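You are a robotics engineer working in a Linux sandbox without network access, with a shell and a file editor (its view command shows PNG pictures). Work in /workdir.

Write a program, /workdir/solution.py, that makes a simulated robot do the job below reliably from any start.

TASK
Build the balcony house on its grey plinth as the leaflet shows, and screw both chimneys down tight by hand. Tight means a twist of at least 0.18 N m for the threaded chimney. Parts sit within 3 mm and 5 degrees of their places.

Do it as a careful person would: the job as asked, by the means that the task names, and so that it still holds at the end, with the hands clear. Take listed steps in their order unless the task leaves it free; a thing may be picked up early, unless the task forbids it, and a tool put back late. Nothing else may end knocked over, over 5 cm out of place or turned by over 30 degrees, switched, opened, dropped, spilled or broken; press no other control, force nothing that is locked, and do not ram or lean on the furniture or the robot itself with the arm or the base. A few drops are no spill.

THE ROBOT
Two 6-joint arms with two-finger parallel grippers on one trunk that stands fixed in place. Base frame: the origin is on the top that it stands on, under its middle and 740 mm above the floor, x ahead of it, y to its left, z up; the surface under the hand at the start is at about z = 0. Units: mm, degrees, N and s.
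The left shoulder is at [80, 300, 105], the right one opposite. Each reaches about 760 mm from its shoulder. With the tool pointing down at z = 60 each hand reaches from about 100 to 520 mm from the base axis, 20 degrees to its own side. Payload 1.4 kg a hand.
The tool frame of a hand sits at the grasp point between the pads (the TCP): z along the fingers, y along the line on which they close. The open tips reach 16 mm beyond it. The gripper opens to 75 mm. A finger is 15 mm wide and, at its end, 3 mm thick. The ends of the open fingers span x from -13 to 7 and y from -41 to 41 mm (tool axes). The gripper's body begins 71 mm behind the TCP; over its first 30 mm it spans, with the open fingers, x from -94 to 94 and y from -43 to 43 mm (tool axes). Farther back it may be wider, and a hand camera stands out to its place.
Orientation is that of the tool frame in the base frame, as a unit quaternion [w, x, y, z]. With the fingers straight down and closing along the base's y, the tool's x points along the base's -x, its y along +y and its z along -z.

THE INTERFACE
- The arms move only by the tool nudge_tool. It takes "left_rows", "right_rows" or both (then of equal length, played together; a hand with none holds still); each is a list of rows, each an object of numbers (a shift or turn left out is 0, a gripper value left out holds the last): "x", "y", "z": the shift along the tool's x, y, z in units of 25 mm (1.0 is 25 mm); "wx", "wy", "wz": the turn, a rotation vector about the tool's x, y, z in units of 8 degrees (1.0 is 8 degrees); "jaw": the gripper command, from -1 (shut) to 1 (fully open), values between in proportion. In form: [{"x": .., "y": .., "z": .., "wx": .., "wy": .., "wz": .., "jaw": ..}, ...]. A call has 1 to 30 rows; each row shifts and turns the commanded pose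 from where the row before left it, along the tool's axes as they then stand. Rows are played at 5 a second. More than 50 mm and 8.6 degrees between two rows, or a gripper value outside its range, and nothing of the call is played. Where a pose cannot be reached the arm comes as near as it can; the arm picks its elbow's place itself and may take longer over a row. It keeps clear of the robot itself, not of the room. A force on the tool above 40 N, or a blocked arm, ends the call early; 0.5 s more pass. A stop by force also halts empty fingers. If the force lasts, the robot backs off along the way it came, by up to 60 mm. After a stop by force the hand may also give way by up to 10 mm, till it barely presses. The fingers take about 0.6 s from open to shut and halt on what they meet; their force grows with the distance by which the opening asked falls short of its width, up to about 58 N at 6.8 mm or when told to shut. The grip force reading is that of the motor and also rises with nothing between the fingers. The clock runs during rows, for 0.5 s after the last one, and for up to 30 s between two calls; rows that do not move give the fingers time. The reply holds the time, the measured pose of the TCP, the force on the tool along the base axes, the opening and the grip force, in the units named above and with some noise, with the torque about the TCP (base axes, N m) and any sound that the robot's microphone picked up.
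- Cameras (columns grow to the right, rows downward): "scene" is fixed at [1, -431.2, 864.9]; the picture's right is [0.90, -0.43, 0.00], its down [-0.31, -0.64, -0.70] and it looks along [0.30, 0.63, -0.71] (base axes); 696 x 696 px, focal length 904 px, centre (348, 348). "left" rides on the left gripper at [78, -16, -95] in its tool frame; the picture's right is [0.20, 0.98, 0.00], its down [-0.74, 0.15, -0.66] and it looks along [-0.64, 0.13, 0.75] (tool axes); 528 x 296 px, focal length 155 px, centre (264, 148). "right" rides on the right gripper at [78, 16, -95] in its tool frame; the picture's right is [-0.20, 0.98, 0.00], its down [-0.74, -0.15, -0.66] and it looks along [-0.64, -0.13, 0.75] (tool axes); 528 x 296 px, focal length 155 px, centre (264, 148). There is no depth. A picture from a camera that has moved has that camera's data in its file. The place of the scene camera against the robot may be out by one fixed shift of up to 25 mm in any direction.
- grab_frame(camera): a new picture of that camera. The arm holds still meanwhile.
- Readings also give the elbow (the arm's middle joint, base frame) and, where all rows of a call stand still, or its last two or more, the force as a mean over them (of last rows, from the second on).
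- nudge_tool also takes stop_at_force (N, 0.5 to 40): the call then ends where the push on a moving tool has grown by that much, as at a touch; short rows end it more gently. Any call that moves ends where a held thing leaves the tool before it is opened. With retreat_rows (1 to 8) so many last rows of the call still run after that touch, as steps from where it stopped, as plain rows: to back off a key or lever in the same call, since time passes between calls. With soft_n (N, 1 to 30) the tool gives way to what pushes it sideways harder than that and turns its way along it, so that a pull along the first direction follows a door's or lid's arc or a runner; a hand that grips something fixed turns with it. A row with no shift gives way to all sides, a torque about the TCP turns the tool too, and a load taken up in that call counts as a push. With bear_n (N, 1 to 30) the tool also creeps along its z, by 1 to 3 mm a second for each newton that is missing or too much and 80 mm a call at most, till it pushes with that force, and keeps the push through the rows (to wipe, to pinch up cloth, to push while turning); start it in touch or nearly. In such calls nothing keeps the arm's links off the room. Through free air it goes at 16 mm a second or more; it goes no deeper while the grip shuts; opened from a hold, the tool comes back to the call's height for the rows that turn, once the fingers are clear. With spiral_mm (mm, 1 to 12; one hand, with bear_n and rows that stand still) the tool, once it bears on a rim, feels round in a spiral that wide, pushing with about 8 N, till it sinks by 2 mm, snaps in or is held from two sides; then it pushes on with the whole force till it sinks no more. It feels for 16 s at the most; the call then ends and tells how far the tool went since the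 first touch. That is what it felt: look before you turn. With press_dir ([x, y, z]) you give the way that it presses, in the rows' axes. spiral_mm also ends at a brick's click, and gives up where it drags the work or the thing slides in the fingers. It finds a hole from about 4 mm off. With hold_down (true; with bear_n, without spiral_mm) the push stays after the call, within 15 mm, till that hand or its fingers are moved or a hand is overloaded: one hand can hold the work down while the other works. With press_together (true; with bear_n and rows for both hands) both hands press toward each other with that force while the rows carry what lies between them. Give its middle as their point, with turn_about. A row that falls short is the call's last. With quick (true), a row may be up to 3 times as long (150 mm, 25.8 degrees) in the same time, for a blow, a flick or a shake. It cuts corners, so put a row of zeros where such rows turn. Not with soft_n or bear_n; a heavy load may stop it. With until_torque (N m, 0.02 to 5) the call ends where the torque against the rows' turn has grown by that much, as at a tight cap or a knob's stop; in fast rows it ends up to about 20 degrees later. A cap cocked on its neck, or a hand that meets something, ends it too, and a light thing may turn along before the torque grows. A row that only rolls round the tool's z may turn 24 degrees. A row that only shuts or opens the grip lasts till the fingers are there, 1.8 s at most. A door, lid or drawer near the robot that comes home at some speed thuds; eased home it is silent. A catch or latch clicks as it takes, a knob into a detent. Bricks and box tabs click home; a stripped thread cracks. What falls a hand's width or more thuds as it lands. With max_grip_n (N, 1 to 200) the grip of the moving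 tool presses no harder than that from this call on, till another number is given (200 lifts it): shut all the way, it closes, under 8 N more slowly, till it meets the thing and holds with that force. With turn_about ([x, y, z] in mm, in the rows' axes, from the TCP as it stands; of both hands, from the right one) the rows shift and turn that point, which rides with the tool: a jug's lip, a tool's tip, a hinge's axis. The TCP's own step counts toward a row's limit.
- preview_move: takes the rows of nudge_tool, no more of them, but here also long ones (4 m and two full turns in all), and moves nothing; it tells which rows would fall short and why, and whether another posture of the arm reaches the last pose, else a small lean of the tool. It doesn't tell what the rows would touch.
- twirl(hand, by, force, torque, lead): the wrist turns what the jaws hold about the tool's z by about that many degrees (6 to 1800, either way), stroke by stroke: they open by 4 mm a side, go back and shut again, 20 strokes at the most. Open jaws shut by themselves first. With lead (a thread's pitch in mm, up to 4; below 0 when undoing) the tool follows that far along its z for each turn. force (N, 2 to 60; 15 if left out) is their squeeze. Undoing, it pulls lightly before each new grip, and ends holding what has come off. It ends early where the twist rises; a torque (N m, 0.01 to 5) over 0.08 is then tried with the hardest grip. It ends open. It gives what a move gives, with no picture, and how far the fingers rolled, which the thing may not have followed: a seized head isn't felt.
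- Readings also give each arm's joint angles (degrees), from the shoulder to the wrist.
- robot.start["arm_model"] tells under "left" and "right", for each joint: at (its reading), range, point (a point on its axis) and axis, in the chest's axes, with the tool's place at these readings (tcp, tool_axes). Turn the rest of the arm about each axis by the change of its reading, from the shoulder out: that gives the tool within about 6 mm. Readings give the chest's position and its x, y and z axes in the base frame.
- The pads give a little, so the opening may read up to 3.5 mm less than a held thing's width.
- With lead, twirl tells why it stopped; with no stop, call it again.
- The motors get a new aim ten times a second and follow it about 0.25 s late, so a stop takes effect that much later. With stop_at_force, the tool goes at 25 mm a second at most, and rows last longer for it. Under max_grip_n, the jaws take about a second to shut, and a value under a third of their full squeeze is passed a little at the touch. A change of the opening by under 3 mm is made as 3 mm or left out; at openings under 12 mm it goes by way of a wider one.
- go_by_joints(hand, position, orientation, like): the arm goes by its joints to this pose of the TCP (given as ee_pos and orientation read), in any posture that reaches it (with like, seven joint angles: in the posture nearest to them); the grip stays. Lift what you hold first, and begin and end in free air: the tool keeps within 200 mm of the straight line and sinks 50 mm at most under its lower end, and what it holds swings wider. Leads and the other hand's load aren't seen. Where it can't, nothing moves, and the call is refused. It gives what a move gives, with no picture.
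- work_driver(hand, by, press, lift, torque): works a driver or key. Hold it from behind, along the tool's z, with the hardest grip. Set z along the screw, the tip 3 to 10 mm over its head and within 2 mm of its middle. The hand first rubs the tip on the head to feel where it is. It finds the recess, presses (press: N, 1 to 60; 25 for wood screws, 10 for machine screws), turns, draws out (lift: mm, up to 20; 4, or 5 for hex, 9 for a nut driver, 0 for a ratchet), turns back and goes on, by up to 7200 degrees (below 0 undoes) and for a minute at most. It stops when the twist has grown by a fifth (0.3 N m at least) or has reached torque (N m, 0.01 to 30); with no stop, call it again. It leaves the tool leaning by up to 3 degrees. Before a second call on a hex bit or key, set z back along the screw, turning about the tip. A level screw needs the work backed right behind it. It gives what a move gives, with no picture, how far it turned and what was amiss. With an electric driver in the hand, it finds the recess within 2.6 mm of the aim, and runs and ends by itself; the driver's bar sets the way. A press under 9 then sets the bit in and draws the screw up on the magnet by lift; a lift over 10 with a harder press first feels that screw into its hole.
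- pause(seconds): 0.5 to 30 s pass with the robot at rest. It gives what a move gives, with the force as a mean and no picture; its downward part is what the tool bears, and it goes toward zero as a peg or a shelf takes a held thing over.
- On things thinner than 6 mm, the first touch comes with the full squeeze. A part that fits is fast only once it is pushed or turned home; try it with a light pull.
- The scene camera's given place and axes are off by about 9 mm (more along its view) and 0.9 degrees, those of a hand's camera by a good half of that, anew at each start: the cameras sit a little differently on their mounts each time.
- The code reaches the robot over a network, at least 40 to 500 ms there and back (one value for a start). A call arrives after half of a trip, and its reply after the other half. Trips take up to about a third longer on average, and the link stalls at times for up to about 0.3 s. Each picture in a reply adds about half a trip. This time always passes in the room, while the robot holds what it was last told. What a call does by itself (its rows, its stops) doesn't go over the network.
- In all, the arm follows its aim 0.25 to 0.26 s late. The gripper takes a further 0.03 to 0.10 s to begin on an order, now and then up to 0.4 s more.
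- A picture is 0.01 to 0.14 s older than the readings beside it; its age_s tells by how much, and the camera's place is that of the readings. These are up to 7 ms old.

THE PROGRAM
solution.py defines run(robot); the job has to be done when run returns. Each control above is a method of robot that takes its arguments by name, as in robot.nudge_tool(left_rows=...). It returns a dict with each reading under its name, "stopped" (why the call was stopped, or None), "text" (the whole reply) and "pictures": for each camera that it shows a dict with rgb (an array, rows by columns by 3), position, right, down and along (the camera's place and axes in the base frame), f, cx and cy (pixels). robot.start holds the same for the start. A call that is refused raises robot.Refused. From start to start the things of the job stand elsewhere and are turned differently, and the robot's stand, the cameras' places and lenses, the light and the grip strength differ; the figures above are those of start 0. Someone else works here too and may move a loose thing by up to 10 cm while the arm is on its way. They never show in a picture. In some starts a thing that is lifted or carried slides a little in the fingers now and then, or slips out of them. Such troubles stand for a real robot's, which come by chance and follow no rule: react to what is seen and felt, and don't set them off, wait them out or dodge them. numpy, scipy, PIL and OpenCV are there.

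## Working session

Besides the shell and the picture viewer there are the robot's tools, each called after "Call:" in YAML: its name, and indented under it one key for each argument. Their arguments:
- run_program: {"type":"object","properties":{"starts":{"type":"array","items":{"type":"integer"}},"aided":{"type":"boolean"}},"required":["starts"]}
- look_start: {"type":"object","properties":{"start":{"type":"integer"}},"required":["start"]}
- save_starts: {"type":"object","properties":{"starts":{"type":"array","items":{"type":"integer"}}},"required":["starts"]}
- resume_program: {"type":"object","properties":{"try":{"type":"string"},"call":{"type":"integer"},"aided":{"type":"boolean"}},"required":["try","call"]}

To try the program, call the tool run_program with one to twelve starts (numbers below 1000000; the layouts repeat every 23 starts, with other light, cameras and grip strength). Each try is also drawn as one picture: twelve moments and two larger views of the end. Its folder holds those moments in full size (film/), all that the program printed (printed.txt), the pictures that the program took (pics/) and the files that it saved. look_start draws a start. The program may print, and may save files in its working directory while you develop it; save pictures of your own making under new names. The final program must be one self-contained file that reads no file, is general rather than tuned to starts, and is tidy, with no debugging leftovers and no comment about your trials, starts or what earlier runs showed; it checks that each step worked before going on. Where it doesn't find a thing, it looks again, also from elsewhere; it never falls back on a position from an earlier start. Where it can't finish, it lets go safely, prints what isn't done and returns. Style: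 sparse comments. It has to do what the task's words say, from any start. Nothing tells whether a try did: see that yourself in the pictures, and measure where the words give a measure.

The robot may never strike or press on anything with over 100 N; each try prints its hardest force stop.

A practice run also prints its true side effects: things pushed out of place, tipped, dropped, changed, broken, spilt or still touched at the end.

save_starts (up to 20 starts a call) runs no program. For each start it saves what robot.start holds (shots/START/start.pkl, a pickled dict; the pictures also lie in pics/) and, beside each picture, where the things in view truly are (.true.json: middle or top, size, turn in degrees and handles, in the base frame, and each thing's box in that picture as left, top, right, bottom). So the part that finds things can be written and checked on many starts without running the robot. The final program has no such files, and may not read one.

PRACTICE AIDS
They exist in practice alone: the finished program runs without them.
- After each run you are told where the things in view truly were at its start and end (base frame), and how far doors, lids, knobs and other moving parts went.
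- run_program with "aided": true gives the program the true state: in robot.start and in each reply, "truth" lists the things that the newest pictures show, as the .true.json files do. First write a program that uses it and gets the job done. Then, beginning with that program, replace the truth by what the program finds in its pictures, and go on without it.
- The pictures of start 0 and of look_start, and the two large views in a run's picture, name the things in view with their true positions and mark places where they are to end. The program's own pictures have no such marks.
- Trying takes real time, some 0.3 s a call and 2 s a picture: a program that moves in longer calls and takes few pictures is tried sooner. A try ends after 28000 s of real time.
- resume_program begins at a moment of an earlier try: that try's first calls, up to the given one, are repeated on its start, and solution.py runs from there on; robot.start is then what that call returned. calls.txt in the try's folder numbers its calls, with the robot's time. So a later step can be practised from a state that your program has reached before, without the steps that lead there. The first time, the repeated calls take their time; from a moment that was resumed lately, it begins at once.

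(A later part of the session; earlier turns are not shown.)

Call:
run_program:
  starts: [0,4,18,7]
  aided: true

```text
start 0: the program ran to its end; ended at 837 s after 724 calls; force stops 0; side effects: none; picture: runs/011_start0/film.png
truly, at the start (base frame, mm): house plinth middle [428.0, 203.0, 106.0], turned 176.0 degrees; ground storey middle [123.0, 483.0, 35.0], turned 105.0 degrees; balcony floor middle [238.0, 409.0, 9.0], turned -92.0 degrees; upper storey middle [452.0, 362.0, 36.0], turned -54.0 degrees; tiled roof middle [484.0, 558.0, 18.0], turned -113.0 degrees; house door middle [430.0, -5.0, 38.0], turned -90.0 degrees; balcony shutter middle [430.0, 53.0, 38.0], turned -90.0 degrees; balcony shutter middle [430.0, -63.0, 38.0], turned -90.0 degrees; baluster middle [303.0, 235.0, 20.0], turned -113.0 degrees; baluster middle [239.0, 127.0, 20.0], turned -104.0 degrees; baluster middle [501.0, 4.0, 20.0], turned 94.0 degrees; baluster middle [465.0, 81.0, 20.0], turned -96.0 degrees; handrail middle [160.0, 680.0, 6.0], turned -125.0 degrees; threaded chimney middle [216.0, 249.0, 15.0], turned 14.0 degrees; threaded chimney middle [298.0, 35.0, 15.0], turned -2.0 degrees; bus bumper middle [407.0, -286.0, 7.0], turned -90.0 degrees
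truly, at the end (base frame, mm): house plinth middle [418.0, 178.0, 106.0], turned -163.0 degrees; ground storey middle [427.0, 151.0, 55.0], turned -162.0 degrees; balcony floor middle [420.0, 172.0, 99.0], turned -163.0 degrees; upper storey middle [427.0, 150.0, 133.0], turned -163.0 degrees; tiled roof middle [428.0, 151.0, 187.0], turned -163.0 degrees; baluster middle [357.0, 192.0, 118.0], turned 142.0 degrees; handrail middle [409.0, 207.0, 136.0], turned -164.0 degrees; threaded chimney middle [384.0, 137.0, 224.0], turned -49.0 degrees; threaded chimney middle [470.0, 165.0, 224.0], turned -5.0 degrees; leaflet middle [634.0, 157.0, 133.0], turned -90.0 degrees; wheel set middle [317.0, -288.0, 20.0], turned -90.0 degrees; bus roof middle [380.0, -205.0, 13.0], turned 0.0 degrees

start 4: the program ran to its end; ended at 1005 s after 687 calls; force stops 0; side effects: none; picture: runs/011_start4/film.png
truly, at the start (base frame, mm): house plinth middle [412.0, -196.0, 106.0], turned -105.0 degrees; ground storey middle [182.0, 181.0, 35.0], turned 90.0 degrees; balcony floor middle [296.0, 1.0, 9.0], turned -93.0 degrees; upper storey middle [470.0, 23.0, 36.0], turned -88.0 degrees; tiled roof middle [364.0, 216.0, 18.0], turned -112.0 degrees; house door middle [430.0, -405.0, 38.0], turned -90.0 degrees; balcony shutter middle [430.0, -347.0, 38.0], turned -90.0 degrees; balcony shutter middle [430.0, -463.0, 38.0], turned -90.0 degrees; baluster middle [277.0, -355.0, 20.0], turned 152.0 degrees; baluster middle [258.0, -182.0, 20.0], turned 43.0 degrees; baluster middle [319.0, -390.0, 6.0], turned -90.0 degrees; baluster middle [228.0, -251.0, 20.0], turned 45.0 degrees; handrail middle [416.0, 24.0, 6.0], turned 88.0 degrees; threaded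 chimney middle [161.0, -108.0, 15.0], turned 101.0 degrees; threaded chimney middle [218.0, -349.0, 15.0], turned -124.0 degrees; lacquer tin middle [490.0, 345.0, 31.0], turned -90.0 degrees
truly, at the end (base frame, mm): house plinth middle [388.0, -190.0, 106.0], turned -126.0 degrees; ground storey middle [411.0, -206.0, 55.0], turned -126.0 degrees; balcony floor middle [393.0, -194.0, 99.0], turned -126.0 degrees; upper storey middle [411.0, -206.0, 133.0], turned -126.0 degrees; tiled roof middle [411.0, -207.0, 187.0], turned -126.0 degrees; house door middle [399.0, -198.0, 57.0], turned -125.0 degrees; balcony shutter middle [416.0, -172.0, 134.0], turned -126.0 degrees; balcony shutter middle [380.0, -222.0, 134.0], turned -126.0 degrees; baluster middle [353.0, -186.0, 118.0], turned 53.0 degrees; baluster middle [395.0, -128.0, 118.0], turned 50.0 degrees; baluster middle [332.0, -216.0, 118.0], turned 9.0 degrees; baluster middle [374.0, -158.0, 118.0], turned 64.0 degrees; handrail middle [363.0, -171.0, 136.0], turned 54.0 degrees; threaded chimney middle [437.0, -170.0, 224.0], turned 77.0 degrees; threaded chimney middle [384.0, -243.0, 224.0], turned -61.0 degrees; leaflet middle [621.0, -215.0, 133.0], turned -89.0 degrees

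start 18: the program ran to its end; ended at 136 s after 66 calls; force stops 0; side effects: none; picture: runs/011_start18/film.png
truly, at the start (base frame, mm): house plinth middle [353.0, 82.0, 106.0], turned -71.0 degrees; ground storey middle [180.0, 473.0, 35.0], turned 131.0 degrees; balcony floor middle [313.0, 306.0, 9.0], turned 18.0 degrees; upper storey middle [513.0, 414.0, 36.0], turned 27.0 degrees; tiled roof middle [359.0, 522.0, 18.0], turned 77.0 degrees; house door middle [430.0, -105.0, 38.0], turned -90.0 degrees; balcony shutter middle [430.0, -47.0, 38.0], turned -90.0 degrees; balcony shutter middle [430.0, -163.0, 38.0], turned -90.0 degrees; baluster middle [341.0, 212.0, 20.0], turned -137.0 degrees; baluster middle [205.0, 167.0, 20.0], turned -24.0 degrees; baluster middle [243.0, 47.0, 20.0], turned 88.0 degrees; baluster middle [253.0, -158.0, 20.0], turned -77.0 degrees; handrail middle [486.0, 241.0, 6.0], turned -90.0 degrees; threaded chimney middle [198.0, 96.0, 15.0], turned 52.0 degrees; threaded chimney middle [148.0, 85.0, 15.0], turned 82.0 degrees; bus roof middle [380.0, -305.0, 13.0], turned 0.0 degrees
truly, at the end (base frame, mm): house plinth middle [353.0, 82.0, 106.0], turned -71.0 degrees; ground storey middle [87.0, 509.0, 35.0], turned 128.0 degrees; balcony floor middle [313.0, 306.0, 9.0], turned 18.0 degrees; upper storey middle [513.0, 414.0, 36.0], turned 27.0 degrees; tiled roof middle [359.0, 522.0, 18.0], turned 77.0 degrees; balcony shutter middle [430.0, -47.0, 38.0], turned -90.0 degrees; baluster middle [341.0, 212.0, 20.0], turned -137.0 degrees; baluster middle [205.0, 167.0, 20.0], turned -24.0 degrees; baluster middle [243.0, 47.0, 20.0], turned 88.0 degrees; handrail middle [486.0,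 241.0, 6.0], turned -90.0 degrees; threaded chimney middle [198.0, 96.0, 15.0], turned 52.0 degrees; threaded chimney middle [148.0, 85.0, 15.0], turned 82.0 degrees; bus chassis middle [215.0, -580.0, 19.0], turned -90.0 degrees; lacquer tin middle [490.0, 645.0, 31.0], turned -90.0 degrees; bus bonnet middle [222.0, -305.0, 14.0], turned -90.0 degrees; bus roof middle [380.0, -305.0, 13.0], turned 0.0 degrees

start 7: the program ran to its end; ended at 210 s after 141 calls; force stops 0; side effects: none; picture: runs/011_start7/film.png
truly, at the start (base frame, mm): house plinth middle [378.0, -181.0, 106.0], turned 27.0 degrees; ground storey middle [237.0, 196.0, 35.0], turned 60.0 degrees; balcony floor middle [318.0, 7.0, 9.0], turned -90.0 degrees; upper storey middle [497.0, 75.0, 36.0], turned -177.0 degrees; tiled roof middle [379.0, 269.0, 18.0], turned 86.0 degrees; house door middle [430.0, -405.0, 38.0], turned -90.0 degrees; balcony shutter middle [430.0, -347.0, 38.0], turned -90.0 degrees; balcony shutter middle [430.0, -463.0, 38.0], turned -90.0 degrees; baluster middle [481.0, -514.0, 20.0], turned -62.0 degrees; baluster middle [225.0, -283.0, 20.0], turned -136.0 degrees; baluster middle [473.0, -359.0, 20.0], turned -126.0 degrees; baluster middle [556.0, -498.0, 20.0], turned 82.0 degrees; handrail middle [162.0, -131.0, 6.0], turned -78.0 degrees; threaded chimney middle [239.0, -149.0, 15.0], turned -106.0 degrees; threaded chimney middle [284.0, -338.0, 15.0], turned -21.0 degrees; lacquer tin middle [490.0, 345.0, 31.0], turned -90.0 degrees
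truly, at the end (base frame, mm): house plinth middle [384.0, -179.0, 106.0], turned -16.0 degrees; ground storey middle [392.0, -151.0, 55.0], turned -16.0 degrees; balcony floor middle [318.0, 7.0, 9.0], turned -90.0 degrees; upper storey middle [497.0, 75.0, 36.0], turned -177.0 degrees; tiled roof middle [379.0, 269.0, 18.0], turned 86.0 degrees; house door middle [430.0, -405.0, 38.0], turned -90.0 degrees; balcony shutter middle [430.0, -347.0, 38.0], turned -90.0 degrees; balcony shutter middle [430.0, -463.0, 38.0], turned -90.0 degrees; baluster middle [481.0, -514.0, 20.0], turned -62.0 degrees; baluster middle [225.0, -283.0, 20.0], turned -136.0 degrees; baluster middle [473.0, -359.0, 20.0], turned -126.0 degrees; baluster middle [556.0, -498.0, 20.0], turned 82.0 degrees; handrail middle [162.0, -131.0, 6.0], turned -78.0 degrees; threaded chimney middle [239.0, -149.0, 15.0], turned -106.0 degrees; threaded chimney middle [284.0, -338.0, 15.0], turned -21.0 degrees; leaflet middle [611.0, -237.0, 133.0], turned -94.0 degrees
```

```bash
cd /workdir; for s in 0 4 18 7; do echo == $s; grep -v '^     [a-z]' runs/011_start$s/log.txt | wc -l; tail -n 3 runs/011_start$s/log.txt; done;  grep -v '^     [a-z]' runs/011_start18/log.txt | head -70 | tr -s ' '
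```

```text
== 0
249
[720 834s cpu39]    TRUE rel [-0.79  0.31  6.49] 114.0 est [0.23 0.26 5.62] plinth [418.0, 178.0, 106.0] -163.0
[724 836s cpu39] inspect chimney [-0.18 -0.87  3.86  0.03  0.22  0.03] [  0.77 126.37] plinth [ 0.14 -0.27  0.26  0.16 -0.22  0.03] [   0.74 1062.  ]
[724 836s cpu39]    TRUE rel [-0.5   1.27  4.49] 114.0 est [0.71 0.53 3.86] plinth [418.0, 178.0, 106.0] -163.0
== 4
252
[683 1001s cpu41]    TRUE rel [0.45 1.31 6.49] 68.0 est [0.31 0.3  7.1 ] plinth [388.0, -190.0, 106.0] -126.0
[687 1004s cpu41] inspect chimney [-0.4   0.43  4.17  0.13  0.08 -0.37] [  0.76 125.27] plinth [ 0.16  0.3   0.34 -0.15 -0.08  0.03] [   0.71 1307.28]
[687 1004s cpu42]    TRUE rel [ 0.23 -0.08  4.49] 65.0 est [-0.01 -0.55  4.17] plinth [388.0, -190.0, 106.0] -126.0
== 18
36
    raise Setback(f"the {part.name} {why}")
<run_path>.Setback: the ground storey is not where it was

== 7
56
    raise Setback(f"the {arm.hand} arm was held up on its way")
<run_path>.Setback: the right arm was held up on its way

[8 13s cpu5] first sight 16 ['shutter', 'door rack']
[25 45s cpu6] mount left [-2.25 6.49 -2.31 0.08 -0.11 0.23] [ 0.93 141.74]
[42 80s cpu6] mount right [ 2.12 0.47 7.53 -0.54 0.34 -0.52] [ 0.85 157.82]
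[42 80s cpu14] reviewed 16 15 ['door', 'shutter', 'door rack']
[42 80s cpu15] hunted []
[61 128s cpu18] calibrated 25 [ 0.84 11529.92] [] rms [0.14 0.18 0.18 0.05 0.05 0.08]
[62 128s cpu18] vs truth flo 6,-3,-0/-1 | roo 9,-3,-0/-1 | han 6,-6,-1/-1 | gro 8,-1,0/-0 | chi 3,-1,0/22 | bal 5,-4,-0 | chi 3,-2,0/22 | pli 3,-4,-0/-1 | bal 4,-2,-0 | upp 8,-5,0/-1 | bal 10,-208,-0 | bal 3,-2,-0 | shu 2,-5,-0/-1 | doo 1,-5,-0/-0 | shu 0,-5,-0/-1
[62 128s cpu18] LEG ground storey left [207.8 443.13] pinch [42. 1.65 54. ] lean 14.0 [ 1. 30.6 0. ]
[64 134s cpu18] refind ground storey [ 0.2 -0.42 -0.14 0.11 0.11 0.14] 0.83 [ 0.83 0.97 112.93]
[66 135s cpu18] refind ground storey [ 0.08 -0.3 0. -0. 0. -0.02] 0.04 [ 0.12 0.19 163.15]
[66 135s cpu18] Traceback (most recent call last):
 File "solution.py", line 1837, in run
 job.build()
 ~~~~~~~~~^^
 File "solution.py", line 1771, in build
 self.advance(step)
 ~~~~~~~~~~~~^^^^^^
 File "solution.py", line 1763, in advance
 self.carry(self.next_leg(part, raised(seat, step.release), step.entry - step.release + OVER_ENTRY), step)
 ~~~~~~~~~~^^^^^^^^^^^^^^^^^^^^^^^^^^^^^^^^^^^^^^^^^^^^^^^^^^^^^^^^^^^^^^^^^^^^^^^^^^^^^^^^^^^^^^^^^^^^^^^
 File "solution.py", line 1752, in carry
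 self.pick(leg)
 ~~~~~~~~~^^^^^
 File "solution.py", line 1629, in pick
 self.grip(arm, part, leg.take, leg.opening, leg.width)
 ~~~~~~~~~^^^^^^^^^^^^^^^^^^^^^^^^^^^^^^^^^^^^^^^^^^^^^
 File "solution.py", line 1615, in grip
 self.refind(part, views + [self.look(arm)])
 ~~~~~~~~~~~^^^^^^^^^^^^^^^^^^^^^^^^^^^^^^^^
 File "solution.py", line 1606, in refind
 self.lose(part, "is not where it was")
 ~~~~~~~~~^^^^^^^^^^^^^^^^^^^^^^^^^^^^^
 File "solution.py", line 1594, in lose
 raise Setback(f"the {part.name} {why}")
<run_path>.Setback: the ground storey is not where it was
```

```bash
cd /workdir && ls && wc -l src/* dev.py && cat src/job.py
```

```text
__pycache__
an2.py
an5.py
build.py
col.npz
data6.py
dev.py
dry.py
fing.pkl
lay.py
off.py
old
par.json
pics
probe4.py
probe5.py
probe6.py
probe7.py
probelib.py
runs
shots
solution.py
src
start0
t1.py
t2.py
t_find.py
t_search.py
t_site.py
v
vw.py
  121 src/arm.py
  182 src/find.py
  206 src/job.py
  154 src/kin.py
   80 src/parts.py
  391 src/plan.py
  293 src/see.py
  124 src/solid.py
  219 src/watch.py
   64 dev.py
 1834 total
from watch import *

# ---------------------------------------------------------------- the job

OVER_ENTRY = 18.0
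GRIP_SPREAD = (1.2, 0.4, 1.2, 0.6, 1.5, 0.6)
FEEL_OFFSETS = [(0, 0), (0, 0), (1.3, 0), (-1.3, 0), (0, 1.3), (0, -1.3), (2, 2), (-2, -2), (2, -2), (-2, 2)]


class Job(Watch):
    def __init__(self, robot):
        super().__init__(robot)
        self.fitted, self.drag = {}, None

    @property
    def plinth(self):
        return self.named("plinth")[0]

    def house(self):
        return [self.plinth, *self.fitted.values()]

    def seat(self, step):
        return self.named(step.host)[0].world @ shift(step.seat)

    def lose(self, part, why):
        self.parts.remove(part)
        self.hint = part.middle
        raise Setback(f"the {part.name} {why}")

    def refind(self, part, views):
        """Refines where a part lies on the table."""
        bodies = self.house() if part.name == "plinth" else [part]
        before = part.T
        part.ground(2.5, 2.5)
        outlines = align(views, bodies, [part] + [view.node for view in views], self.parts, (4.0, 2.5, 1.5, 1.2))
        merit = rate(part, [o for o in outlines if o.view is views[-1]], views[-1:], self.parts)
        log("refind", part.name, twist(inv(before) @ part.T), merit, getattr(part, "dbg", 0))  # DEV
        snap("refind" + part.name, views, outlines) if len(views) > 1 or (merit or 0) < 0.4 else 0  # DEV
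        if merit is not None and merit < 0.3:
            self.lose(part, "is not where it was")

    def grip(self, arm, part, take, opening, width):
        """Comes down on a part from above, looking at it on the way, and shuts the jaws."""
        self.travel(self.use(arm), arm.joints(raised(part.world @ take, TABLE_RISE)), opening)
        planned, views = part.world, [self.look(arm)]
        self.refind(part, views)
        over = min(apply(part.world, part.shape.corners)[:, 2].max() - apply(part.world @ take, PAD * UP)[2] + 14, 50)
        arm.settle(raised(part.world @ take, over), 2.0)
        self.refind(part, views + [self.look(arm)])
        if apart(planned @ take, part.world @ take)[0] > 6:
            raise Setback(f"the {part.name} has moved")
        arm.settle(raised(part.world @ take, over), 1.5)
        arm.settle(part.world @ take, 0.8, 12)
        log("at grasp", twist(inv(part.world @ take) @ arm.tool), (arm.tool - part.world @ take)[:3, 3])  # DEV
        arm.jaws(0)
        log("shut", arm.width, width, (arm.tool - part.world @ take)[:3, 3])  # DEV
        if not -4.5 < arm.width - width < 3.5:
            arm.jaws(opening)
            raise Setback(f"the {part.name} is not in the fingers as it should be")

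    def pick(self, leg):
        arm, part = leg.arm, leg.part
        self.grip(arm, part, leg.take, leg.opening, leg.width)
        off = apply(inv(arm.tool) @ part.world @ leg.take, PAD * UP) * (1, 0, 1)
        part.parent = Node(shift(off), arm.node, GRIP_SPREAD)
        part.T, arm.held = shift(-PAD * UP) @ inv(leg.grasp), part
        arm.line(raised(arm.tool, TABLE_RISE), 16)
        self.check_hold(leg)
        self.measure_hold(arm, [self.look(arm)])

    def check_hold(self, leg):
        if leg.arm.width < leg.width - 5:
            leg.arm.held = None
            self.lose(leg.part, "slipped out of the fingers")

    def measure_hold(self, arm, views, with_house=False):
        """Refines where the held part sits in the fingers, and where the house stands."""
        part, hold = arm.held, arm.held.parent
        hold.put(hold.T, GRIP_SPREAD)
        self.plinth.ground(1.0, 0.6)
        bodies, nodes = ([part, *self.house()], [hold, self.plinth]) if with_house else ([part], [hold])
        outlines = align(views, bodies, nodes + [view.node for view in views[1:]], self.parts, (4.0, 2.5, 1.5, 1.2))
        log("hold", part.name, twist(shift(-PAD * UP) @ hold.T), [np.round(agreement(outlines, part, v), 2) for v in views], *(["plinth", twist(inv(self.plinth.prior) @ self.plinth.T), [np.round(agreement([o for o in outlines if o.body is not part], None, v), 2) for v in views]] if with_house else []))  # DEV
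        snap("hold" + part.name, views, outlines)  # DEV

    def let_go(self, leg, rise):
        arm, part = leg.arm, leg.part
        part.T, part.parent, arm.held = part.world, None, None
        arm.jaws(opening_for(leg.width))
        arm.line(raised(arm.tool, rise), 20)

    def tool_for(self, arm, pose):
        return pose @ inv(arm.held.world) @ arm.tool

    def set_down(self, leg):
        arm, place = leg.arm, leg.place @ leg.twin
        self.travel(arm, arm.joints(raised(place @ leg.grasp, TABLE_RISE)))
        self.check_hold(leg)
        self.measure_hold(arm, [self.look(arm)])
        arm.settle(raised(self.tool_for(arm, place), 8), 1.5)
        lag = self.lower(arm, self.tool_for(arm, place), -2.5, 5)
        log("set down", lag)  # DEV
        self.let_go(leg, TABLE_RISE)
        leg.part.T = place
        self.refind(leg.part, [self.look(arm)])

    def lower(self, arm, tool, height, step):
        """Goes down to a height over a tool pose and stops pressing; tells how far short it is."""
        arm.line(raised(tool, height), step)
        lag = arm.tool[2, 3] - tool[2, 3] - height
        log("lower", height, (arm.tool - raised(tool, height))[:3, 3], rotvec((arm.tool @ inv(tool))[:3, :3]), arm.force)  # DEV
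        if lag > 2:
            arm.play([arm.q], ease=True)
        return lag

    def fit(self, leg, step):
        """Brings the held part over its guide, feels it in and lowers it to its seat."""
        arm, part = leg.arm, leg.part

        def seated():
            return self.tool_for(arm, self.seat(step) @ leg.twin)

        self.travel(arm, arm.joints(raised(self.seat(step) @ leg.twin @ leg.grasp, step.entry + OVER_ENTRY)))
        self.check_hold(leg)
        self.measure_hold(arm, [self.look(arm), self.scene()], True)
        inside = max(step.entry - 10, -2.5)
        for offset in FEEL_OFFSETS:
            arm.settle(raised(seated(), step.entry + 5), 1.0, 8)
            self.check_hold(leg)
            self.measure_hold(arm, [self.look(arm), self.scene()], True)
            tool = shift(self.plinth.world[:3, :2] @ offset) @ seated()
            arm.settle(raised(tool, step.entry + 4), 0.5, 8)
            self.dev_relative(part, step)  # DEV
            if self.lower(arm, tool, inside, 4) < 5 or step.name == "chimney":
                break
            arm.line(raised(tool, step.entry + 10), 8)
        else:
            raise Setback(f"the {part.name} would not go in")
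        for height in np.linspace(inside, step.release or -2.5, math.ceil((inside - step.release) / 45) + 1)[1:]:
            self.lower(arm, tool, height, 9)
        self.dev_relative(part, step)  # DEV
        self.let_go(leg, min(step.entry + OVER_ENTRY, 60))
        self.inspect(arm, part, step, leg.twin)

    def inspect(self, arm, part, step, twin):
        part.parent = self.plinth
        part.put(inv(self.plinth.world) @ self.seat(step) @ twin, (0.5, 0.5, 3, 0.4, 0.4, 0.5))
        self.fitted[step] = part
        self.plinth.ground(2, 1.5)
        views = [self.look(arm), self.scene()]
        outlines = align(views, self.house(), [part, self.plinth, views[1].node], self.parts, (4.0, 2.5, 1.5, 1.2))
        log("inspect", part.name, twist(inv(part.prior) @ part.T), agreement(outlines, part), "plinth", twist(inv(self.plinth.prior) @ self.plinth.T), agreement(outlines))  # DEV
        snap("inspect" + part.name, views, outlines)  # DEV
        self.dev_relative(part, step)  # DEV
        part.T[2, 3] = part.prior[2, 3]

    def slide_plinth(self):
        drag, plinth = self.drag, self.plinth
        arm, opening = drag.arm, opening_for(drag.width)
        self.grip(arm, plinth, drag.grasp, opening, drag.width)
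        tools = drag.path @ inv(plinth.world) @ arm.tool
        arm.play(arm.joints(np.concatenate([straight(a, b, 4)[1:] for a, b in zip(tools, tools[1:])])))
        arm.settle(tools[-1], 2.0)
        arm.play([arm.q], ease=True)
        plinth.T, self.drag = arm.tool @ inv(tools[-1]) @ drag.path[-1], None
        log("dragged", twist(inv(drag.path[-1]) @ plinth.T), arm.width)  # DEV
        arm.jaws(opening)
        arm.line(raised(arm.tool, TABLE_RISE))
        self.reserved = self.reserved[-2:]
        self.refind(plinth, [self.look(arm), self.scene()])

    def prepare_site(self):
        if self.drag is None:
            self.drag = self.plan_drag(self.plinth)
            self.reserved = [hulls("plinth", T)[0] for T in self.drag.path] + [
                capsule(np.eye(4), self.drag.path[-1][:3, 3], self.drag.arm.foot, 45)]
            log("drag planned", apart(self.drag.path[0], self.drag.path[-1]))  # DEV
        in_way = [p for p in self.loose() if not p.racked and sweep_gaps(self.drag.path[None, 1:], p)[0] < 6]
        if in_way:
            self.carry(self.next_leg(in_way[0]))
        else:
            self.slide_plinth()

    def carry(self, leg, step=None):
        log("LEG", leg.part.name, leg.arm.hand, "final" if leg.final else leg.place[:2, 3], "pinch", apply(leg.grasp, PAD * UP), "lean", np.degrees(np.arccos(-leg.grasp[2, 2])), self.dbg)  # DEV
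        self.pick(leg)
        if leg.final:
            self.fit(leg, step)
        else:
            self.set_down(leg)

    def advance(self, step):
        if not self.fitted and not self.handy(self.plinth, 7):
            return self.prepare_site()
        seat = self.seat(step)
        part = min((p for p in self.loose() if p.name == step.name), key=lambda p: norm(p.middle - seat[:3, 3]))
        self.carry(self.next_leg(part, raised(seat, step.release), step.entry - step.release + OVER_ENTRY), step)

    def build(self):
        for _ in range(60):
            checkpoint(self)  # DEV
            step = next((step for step in STEPS if step not in self.fitted), None)
            if step is None:
                return
            self.advance(step)
    def dev_relative(self, part, step): relative_truth(self, part, step)  # DEV
```

```bash
cd /workdir && cat src/arm.py && cat dev.py && cat build.py
```

```text
from find import *

# ---------------------------------------------------------------- the arms

# True less read: joint zeros, sag per N m, the camera's mount, the foot's place, joint 1's play.
ERROR_MEAN = np.r_[np.zeros(6), 0, 0.04, 0.05, 0.3, 0.85, 0, np.zeros(6), 0, 0, 0, 0, -1, 0, 0.15]
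ERROR_SPREAD = np.r_[1, 1, 1, 2.5, 2.5, 2.5, 0.01, 0.03, 0.07, 0.12, 0.3, 0.01,
                     4, 4, 4, 0.6, 0.6, 0.6, 10, 4, 4, 0.4, 0.5, 0.1, 0.04]
FRICTION_BAND = np.array([0.2, 0.3, 0.3, 0.3, 0.25, 0.25])
FULLY_OPEN = 75.0


class Setback(Exception):
    """A step did not work out; the job goes on from what is seen next."""


class Arm:
    """One arm. Its poses are true ones, converted to and from readings by an error model."""

    def __init__(self, robot, hand):
        self.robot, self.hand, self.foot = robot, hand, foot(hand)
        self.error, self.node = ERROR_MEAN.copy(), Node(np.eye(4))
        self.expected, self.certainty = ERROR_MEAN.copy(), np.diag(ERROR_SPREAD ** -2)
        self.lead, self.swing, self.q, self.held = np.zeros(6), 0.0, None, None
        self.note(robot.start)
        self.given_mount = inv(fk(hand, self.q)) @ camera_pose(robot.start["pictures"][hand])

    def model(self, q, swing=0.0, error=None):
        e = self.error if error is None else error
        q = q + e[:6] + e[6:12] * gravity_moments(self.hand, q)
        q[..., 0] -= e[24] * swing
        return self.stand(e) @ np.array(frames(self.hand, q))

    def stand(self, error):
        return shift(self.foot) @ untwist(error[18:24]) @ shift(-self.foot)

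    def mount(self, error=None):
        return self.given_mount @ untwist((self.error if error is None else error)[12:18])

    def joints(self, T):
        q = ik(self.hand, inv(self.stand(self.error)) @ T) - self.error[:6]
        q[..., 0] += self.error[24] * self.swing
        return q - self.error[6:12] * gravity_moments(self.hand, q)

    @property
    def tool(self):
        return self.node.T

    def bodies(self):
        links = self.model(self.q)
        return [Node(links[k], shape=shape) for k, shape in LIMB_SHAPES.items()] + [
            Node(self.tool, shape=hand_shape(round(self.width), 2.5))]

    def note_pose(self, reading):
        q = ik(self.hand, reading)
        if self.q is not None:
            self.lead = self.lead - (q - self.q)
            self.swing = float(np.clip(self.swing + (q[0] - self.q[0]) / 0.15, -1, 1))
        self.q = q
        self.node.T = self.model(q, self.swing)[-1]

    def note(self, reply):
        self.width = float(reply[self.hand + "_gripper_width"])
        self.torque = np.array(reply[self.hand + "_wrist_torque"])
        reading = shift(reply[self.hand + "_ee_pos"])
        reading[:3, :3] = Rotation.from_quat(np.roll(reply[self.hand + "_orientation"], -1)).as_matrix()
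        self.note_pose(reading)
        self.reply, self.force = reply, np.array(reply[self.hand + "_force"])  # DEV

    def send(self, rows, **options):
        for k in range(0, len(rows), 30):
            reply = self.robot.nudge_tool(**{self.hand + "_rows": rows[k:k + 30]}, **options)
            self.note(reply)
            if reply["stopped"]:
                self.lead = np.zeros(6)
                return reply["stopped"]
        return None

    def play(self, path, opening=None, ease=False, **options):
        """Runs through joint readings, aiming beyond them by what friction holds back.

        A lag beyond that is kept as the answer to a load, or with ease is given up."""
        path = np.r_[[self.q], path]
        lead = self.lead.clip(-FRICTION_BAND, FRICTION_BAND)
        aims = [fk(self.hand, self.q + (self.lead if ease else lead))]
        for before, q in zip(path, path[1:]):
            lead = lead + (np.sign(q - before) * FRICTION_BAND - lead) * np.minimum(abs(q - before) / 0.25, 1)
            aim = fk(self.hand, q + lead)
            distance, angle = apart(aims[-1], aim)
            aims += list(straight(aims[-1], aim, 45)[1:]) if distance > 48 or angle > 8.4 else [aim]
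        steps = twist(inv(np.array(aims[:-1])) @ np.array(aims[1:])) / (25, 25, 25, 8, 8, 8)
        rows = [dict(zip(("x", "y", "z", "wx", "wy", "wz"), step)) for step in steps.tolist()]
        if opening is not None:
            rows[0]["jaw"] = self.jaw_value(opening)
        self.lead = lead + path[-1] - self.q
        return self.send(rows, **options)

    @staticmethod
    def jaw_value(opening):
        return float(np.clip(2 * opening / FULLY_OPEN - 1, -1, 1))

    def jaws(self, opening, **options):
        self.send([{"jaw": self.jaw_value(opening)}], **options)

    def line(self, T, step=20.0, **options):
        return self.play(self.joints(straight(self.tool, T, step)[1:]), **options)

    def settle(self, T, within=0.7, step=20.0):
        """Goes straight to a pose and works off what friction and load leave over."""
        for _ in range(3):
            if self.line(T, step):
                raise Setback(f"the {self.hand} hand met something")
            distance, angle = apart(self.tool, T)
            if distance < 1.0 + within and angle < 0.2 + within / 2:
                break
        for _ in range(5):
            miss = (T - self.tool)[:3, 3] * (1, 1, 0)
            if not within < norm(miss) < 8:
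                break
            self.lead = self.lead + self.joints(shift(miss) @ self.tool) - self.joints(self.tool)
            self.send([dict(zip("xyz", (miss @ self.tool[:3, :3] / 25).tolist()))])
import pickle, time, json, sys, io, traceback
cv2.setNumThreads(1)
np.set_printoptions(precision=2, suppress=True, linewidth=220, legacy='1.25')
sys.path.insert(0, '/workdir')
from vw import overlay, mont
NAME={'house plinth':'plinth','ground storey':'ground storey','upper storey':'upper storey','balcony floor':'floor','tiled roof':'roof','handrail':'handrail','baluster':'baluster','threaded chimney':'chimney','house door':'door','balcony shutter':'shutter'}
class Proxy:
    def __init__(s, robot): s.r = robot; s.n = 0; s.start = robot.start; s.Refused = robot.Refused; s.clock = 0; s.truth = None
    def __getattr__(s, name):
        def call(**k):
            out = getattr(s.r, name)(**k); s.n += 1; s.clock = out.get('clock', s.clock); s.truth = out.get('truth', s.truth)
            if out.get('stopped'): log('STOPPED', out['stopped'])
            for line in out.get('text', '').splitlines():
                if 'sound' in line.lower() or 'thud' in line or 'crack' in line: log('HEARD', line[:150])
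            return out
        return call
PROXY = None
def log(*a, level=1):
    a = [round(float(x), 2) if isinstance(x, (float, np.floating)) else np.array(x, float) if isinstance(x, tuple) else x for x in a]
    with open('log.txt', 'a') as f: print(f'[{PROXY.n} {PROXY.clock:.0f}s cpu{time.process_time():.0f}]' if level == 1 else '    ', *a, file=f)
def snap(tag, views, outlines=()):
    mont([overlay(v, outlines, size=(520, 400)) for v in views], 3, f's_{PROXY.n:04d}_{tag.replace(" ", "")}.jpg')
class Saver(pickle.Pickler):
    def persistent_id(s, o):
        if isinstance(o, Proxy): return 'PROXY'
        if isinstance(o, type) and globals().get(o.__name__) is o: return o.__name__
        if isinstance(o, Shape):
            for k, v in SHAPES.items():
                if v is o: return 'shape:' + k
class Loader(pickle.Unpickler):
    def persistent_load(s, k): return SHAPES[k[6:]] if k.startswith('shape:') else globals()[k]
def save(o, name):
    with open(name, 'wb') as f: Saver(f).dump(o)
def checkpoint(job):
    job.dev_shots = None; save(job, f'ck_{PROXY.n}.pkl')
def versus_truth(job):
    out = []
    for p in job.parts:
        c = [t for t in PROXY.truth or [] if NAME.get(t['name']) == p.name]
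        if c:
            t = min(c, key=lambda t: norm(p.middle - t['centre'])); d = p.middle - t['centre']
            out.append(f"{p.name[:3]} {d[0]:.0f},{d[1]:.0f},{d[2]:.0f}" + (f"/{wrap(heading(p.world[:, 0]) - t['yaw'], 360 / SYMMETRY.get(p.name, 1)):.0f}" if p.name != 'baluster' else ''))
    log('vs truth', ' | '.join(out))
def relative_truth(job, part, step):
    tr = PROXY.truth or []
    pl = [t for t in tr if t['name'] == 'house plinth']; c = [t for t in tr if NAME.get(t['name']) == part.name]
    if pl and c:
        t = min(c, key=lambda t: norm(part.middle - t['centre'])); P = shift(np.subtract(pl[0]['centre'], (0, 0, 106))) @ rz(pl[0]['yaw'])
        seat = apply(inv(job.plinth.world) @ job.seat(step), part.shape.middle)
        log('   TRUE rel', apply(inv(P), t['centre']) - seat, wrap(t['yaw'] - pl[0]['yaw']), 'est', apply(inv(job.plinth.world), part.middle) - seat, 'plinth', pl[0]['centre'], pl[0]['yaw'])
def run(robot):
    global PROXY
    PROXY = Proxy(robot)
    try:
        if robot.start.get('clock', 1) > 0:
            f = open('/workdir/resume.txt').read().split(); PROXY.n = int(f[1])
            job = Loader(open(f'/workdir/runs/{f[0]}/ck_{f[1]}.pkl', 'rb')).load()
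        else:
            job = Job(PROXY)
            try: job.survey()
            finally: save(job, 'survey.pkl')
            if PROXY.truth: job.scene(); versus_truth(job)
        job.build()
    except Exception: log(traceback.format_exc())
import sys,re
def build(mods,extra='',dev=True):
    out=[]
    for m in mods:
        s=open(f'/workdir/src/{m}.py').read()
        s=re.sub(r'^from \w+ import \*\n+','',s,flags=re.M)
        if not dev: s=''.join(l for l in s.splitlines(True) if not l.rstrip().endswith('# DEV'))
        out.append(s.rstrip()+'\n')
    head="import os\nos.environ['OPENBLAS_NUM_THREADS']='1'\n" if dev else ''
    open('/workdir/solution.py','w').write(head+'\n\n'.join(out)+extra)
ALL='kin solid parts see find arm plan watch job'.split()
if __name__=='__main__':
    a=sys.argv[1:]
    if a and a[0]=='final': build(ALL,dev=False)
    else: build(ALL[:ALL.index(a[0])+1],''.join('\n\n'+open(f).read() for f in a[1:]))
```

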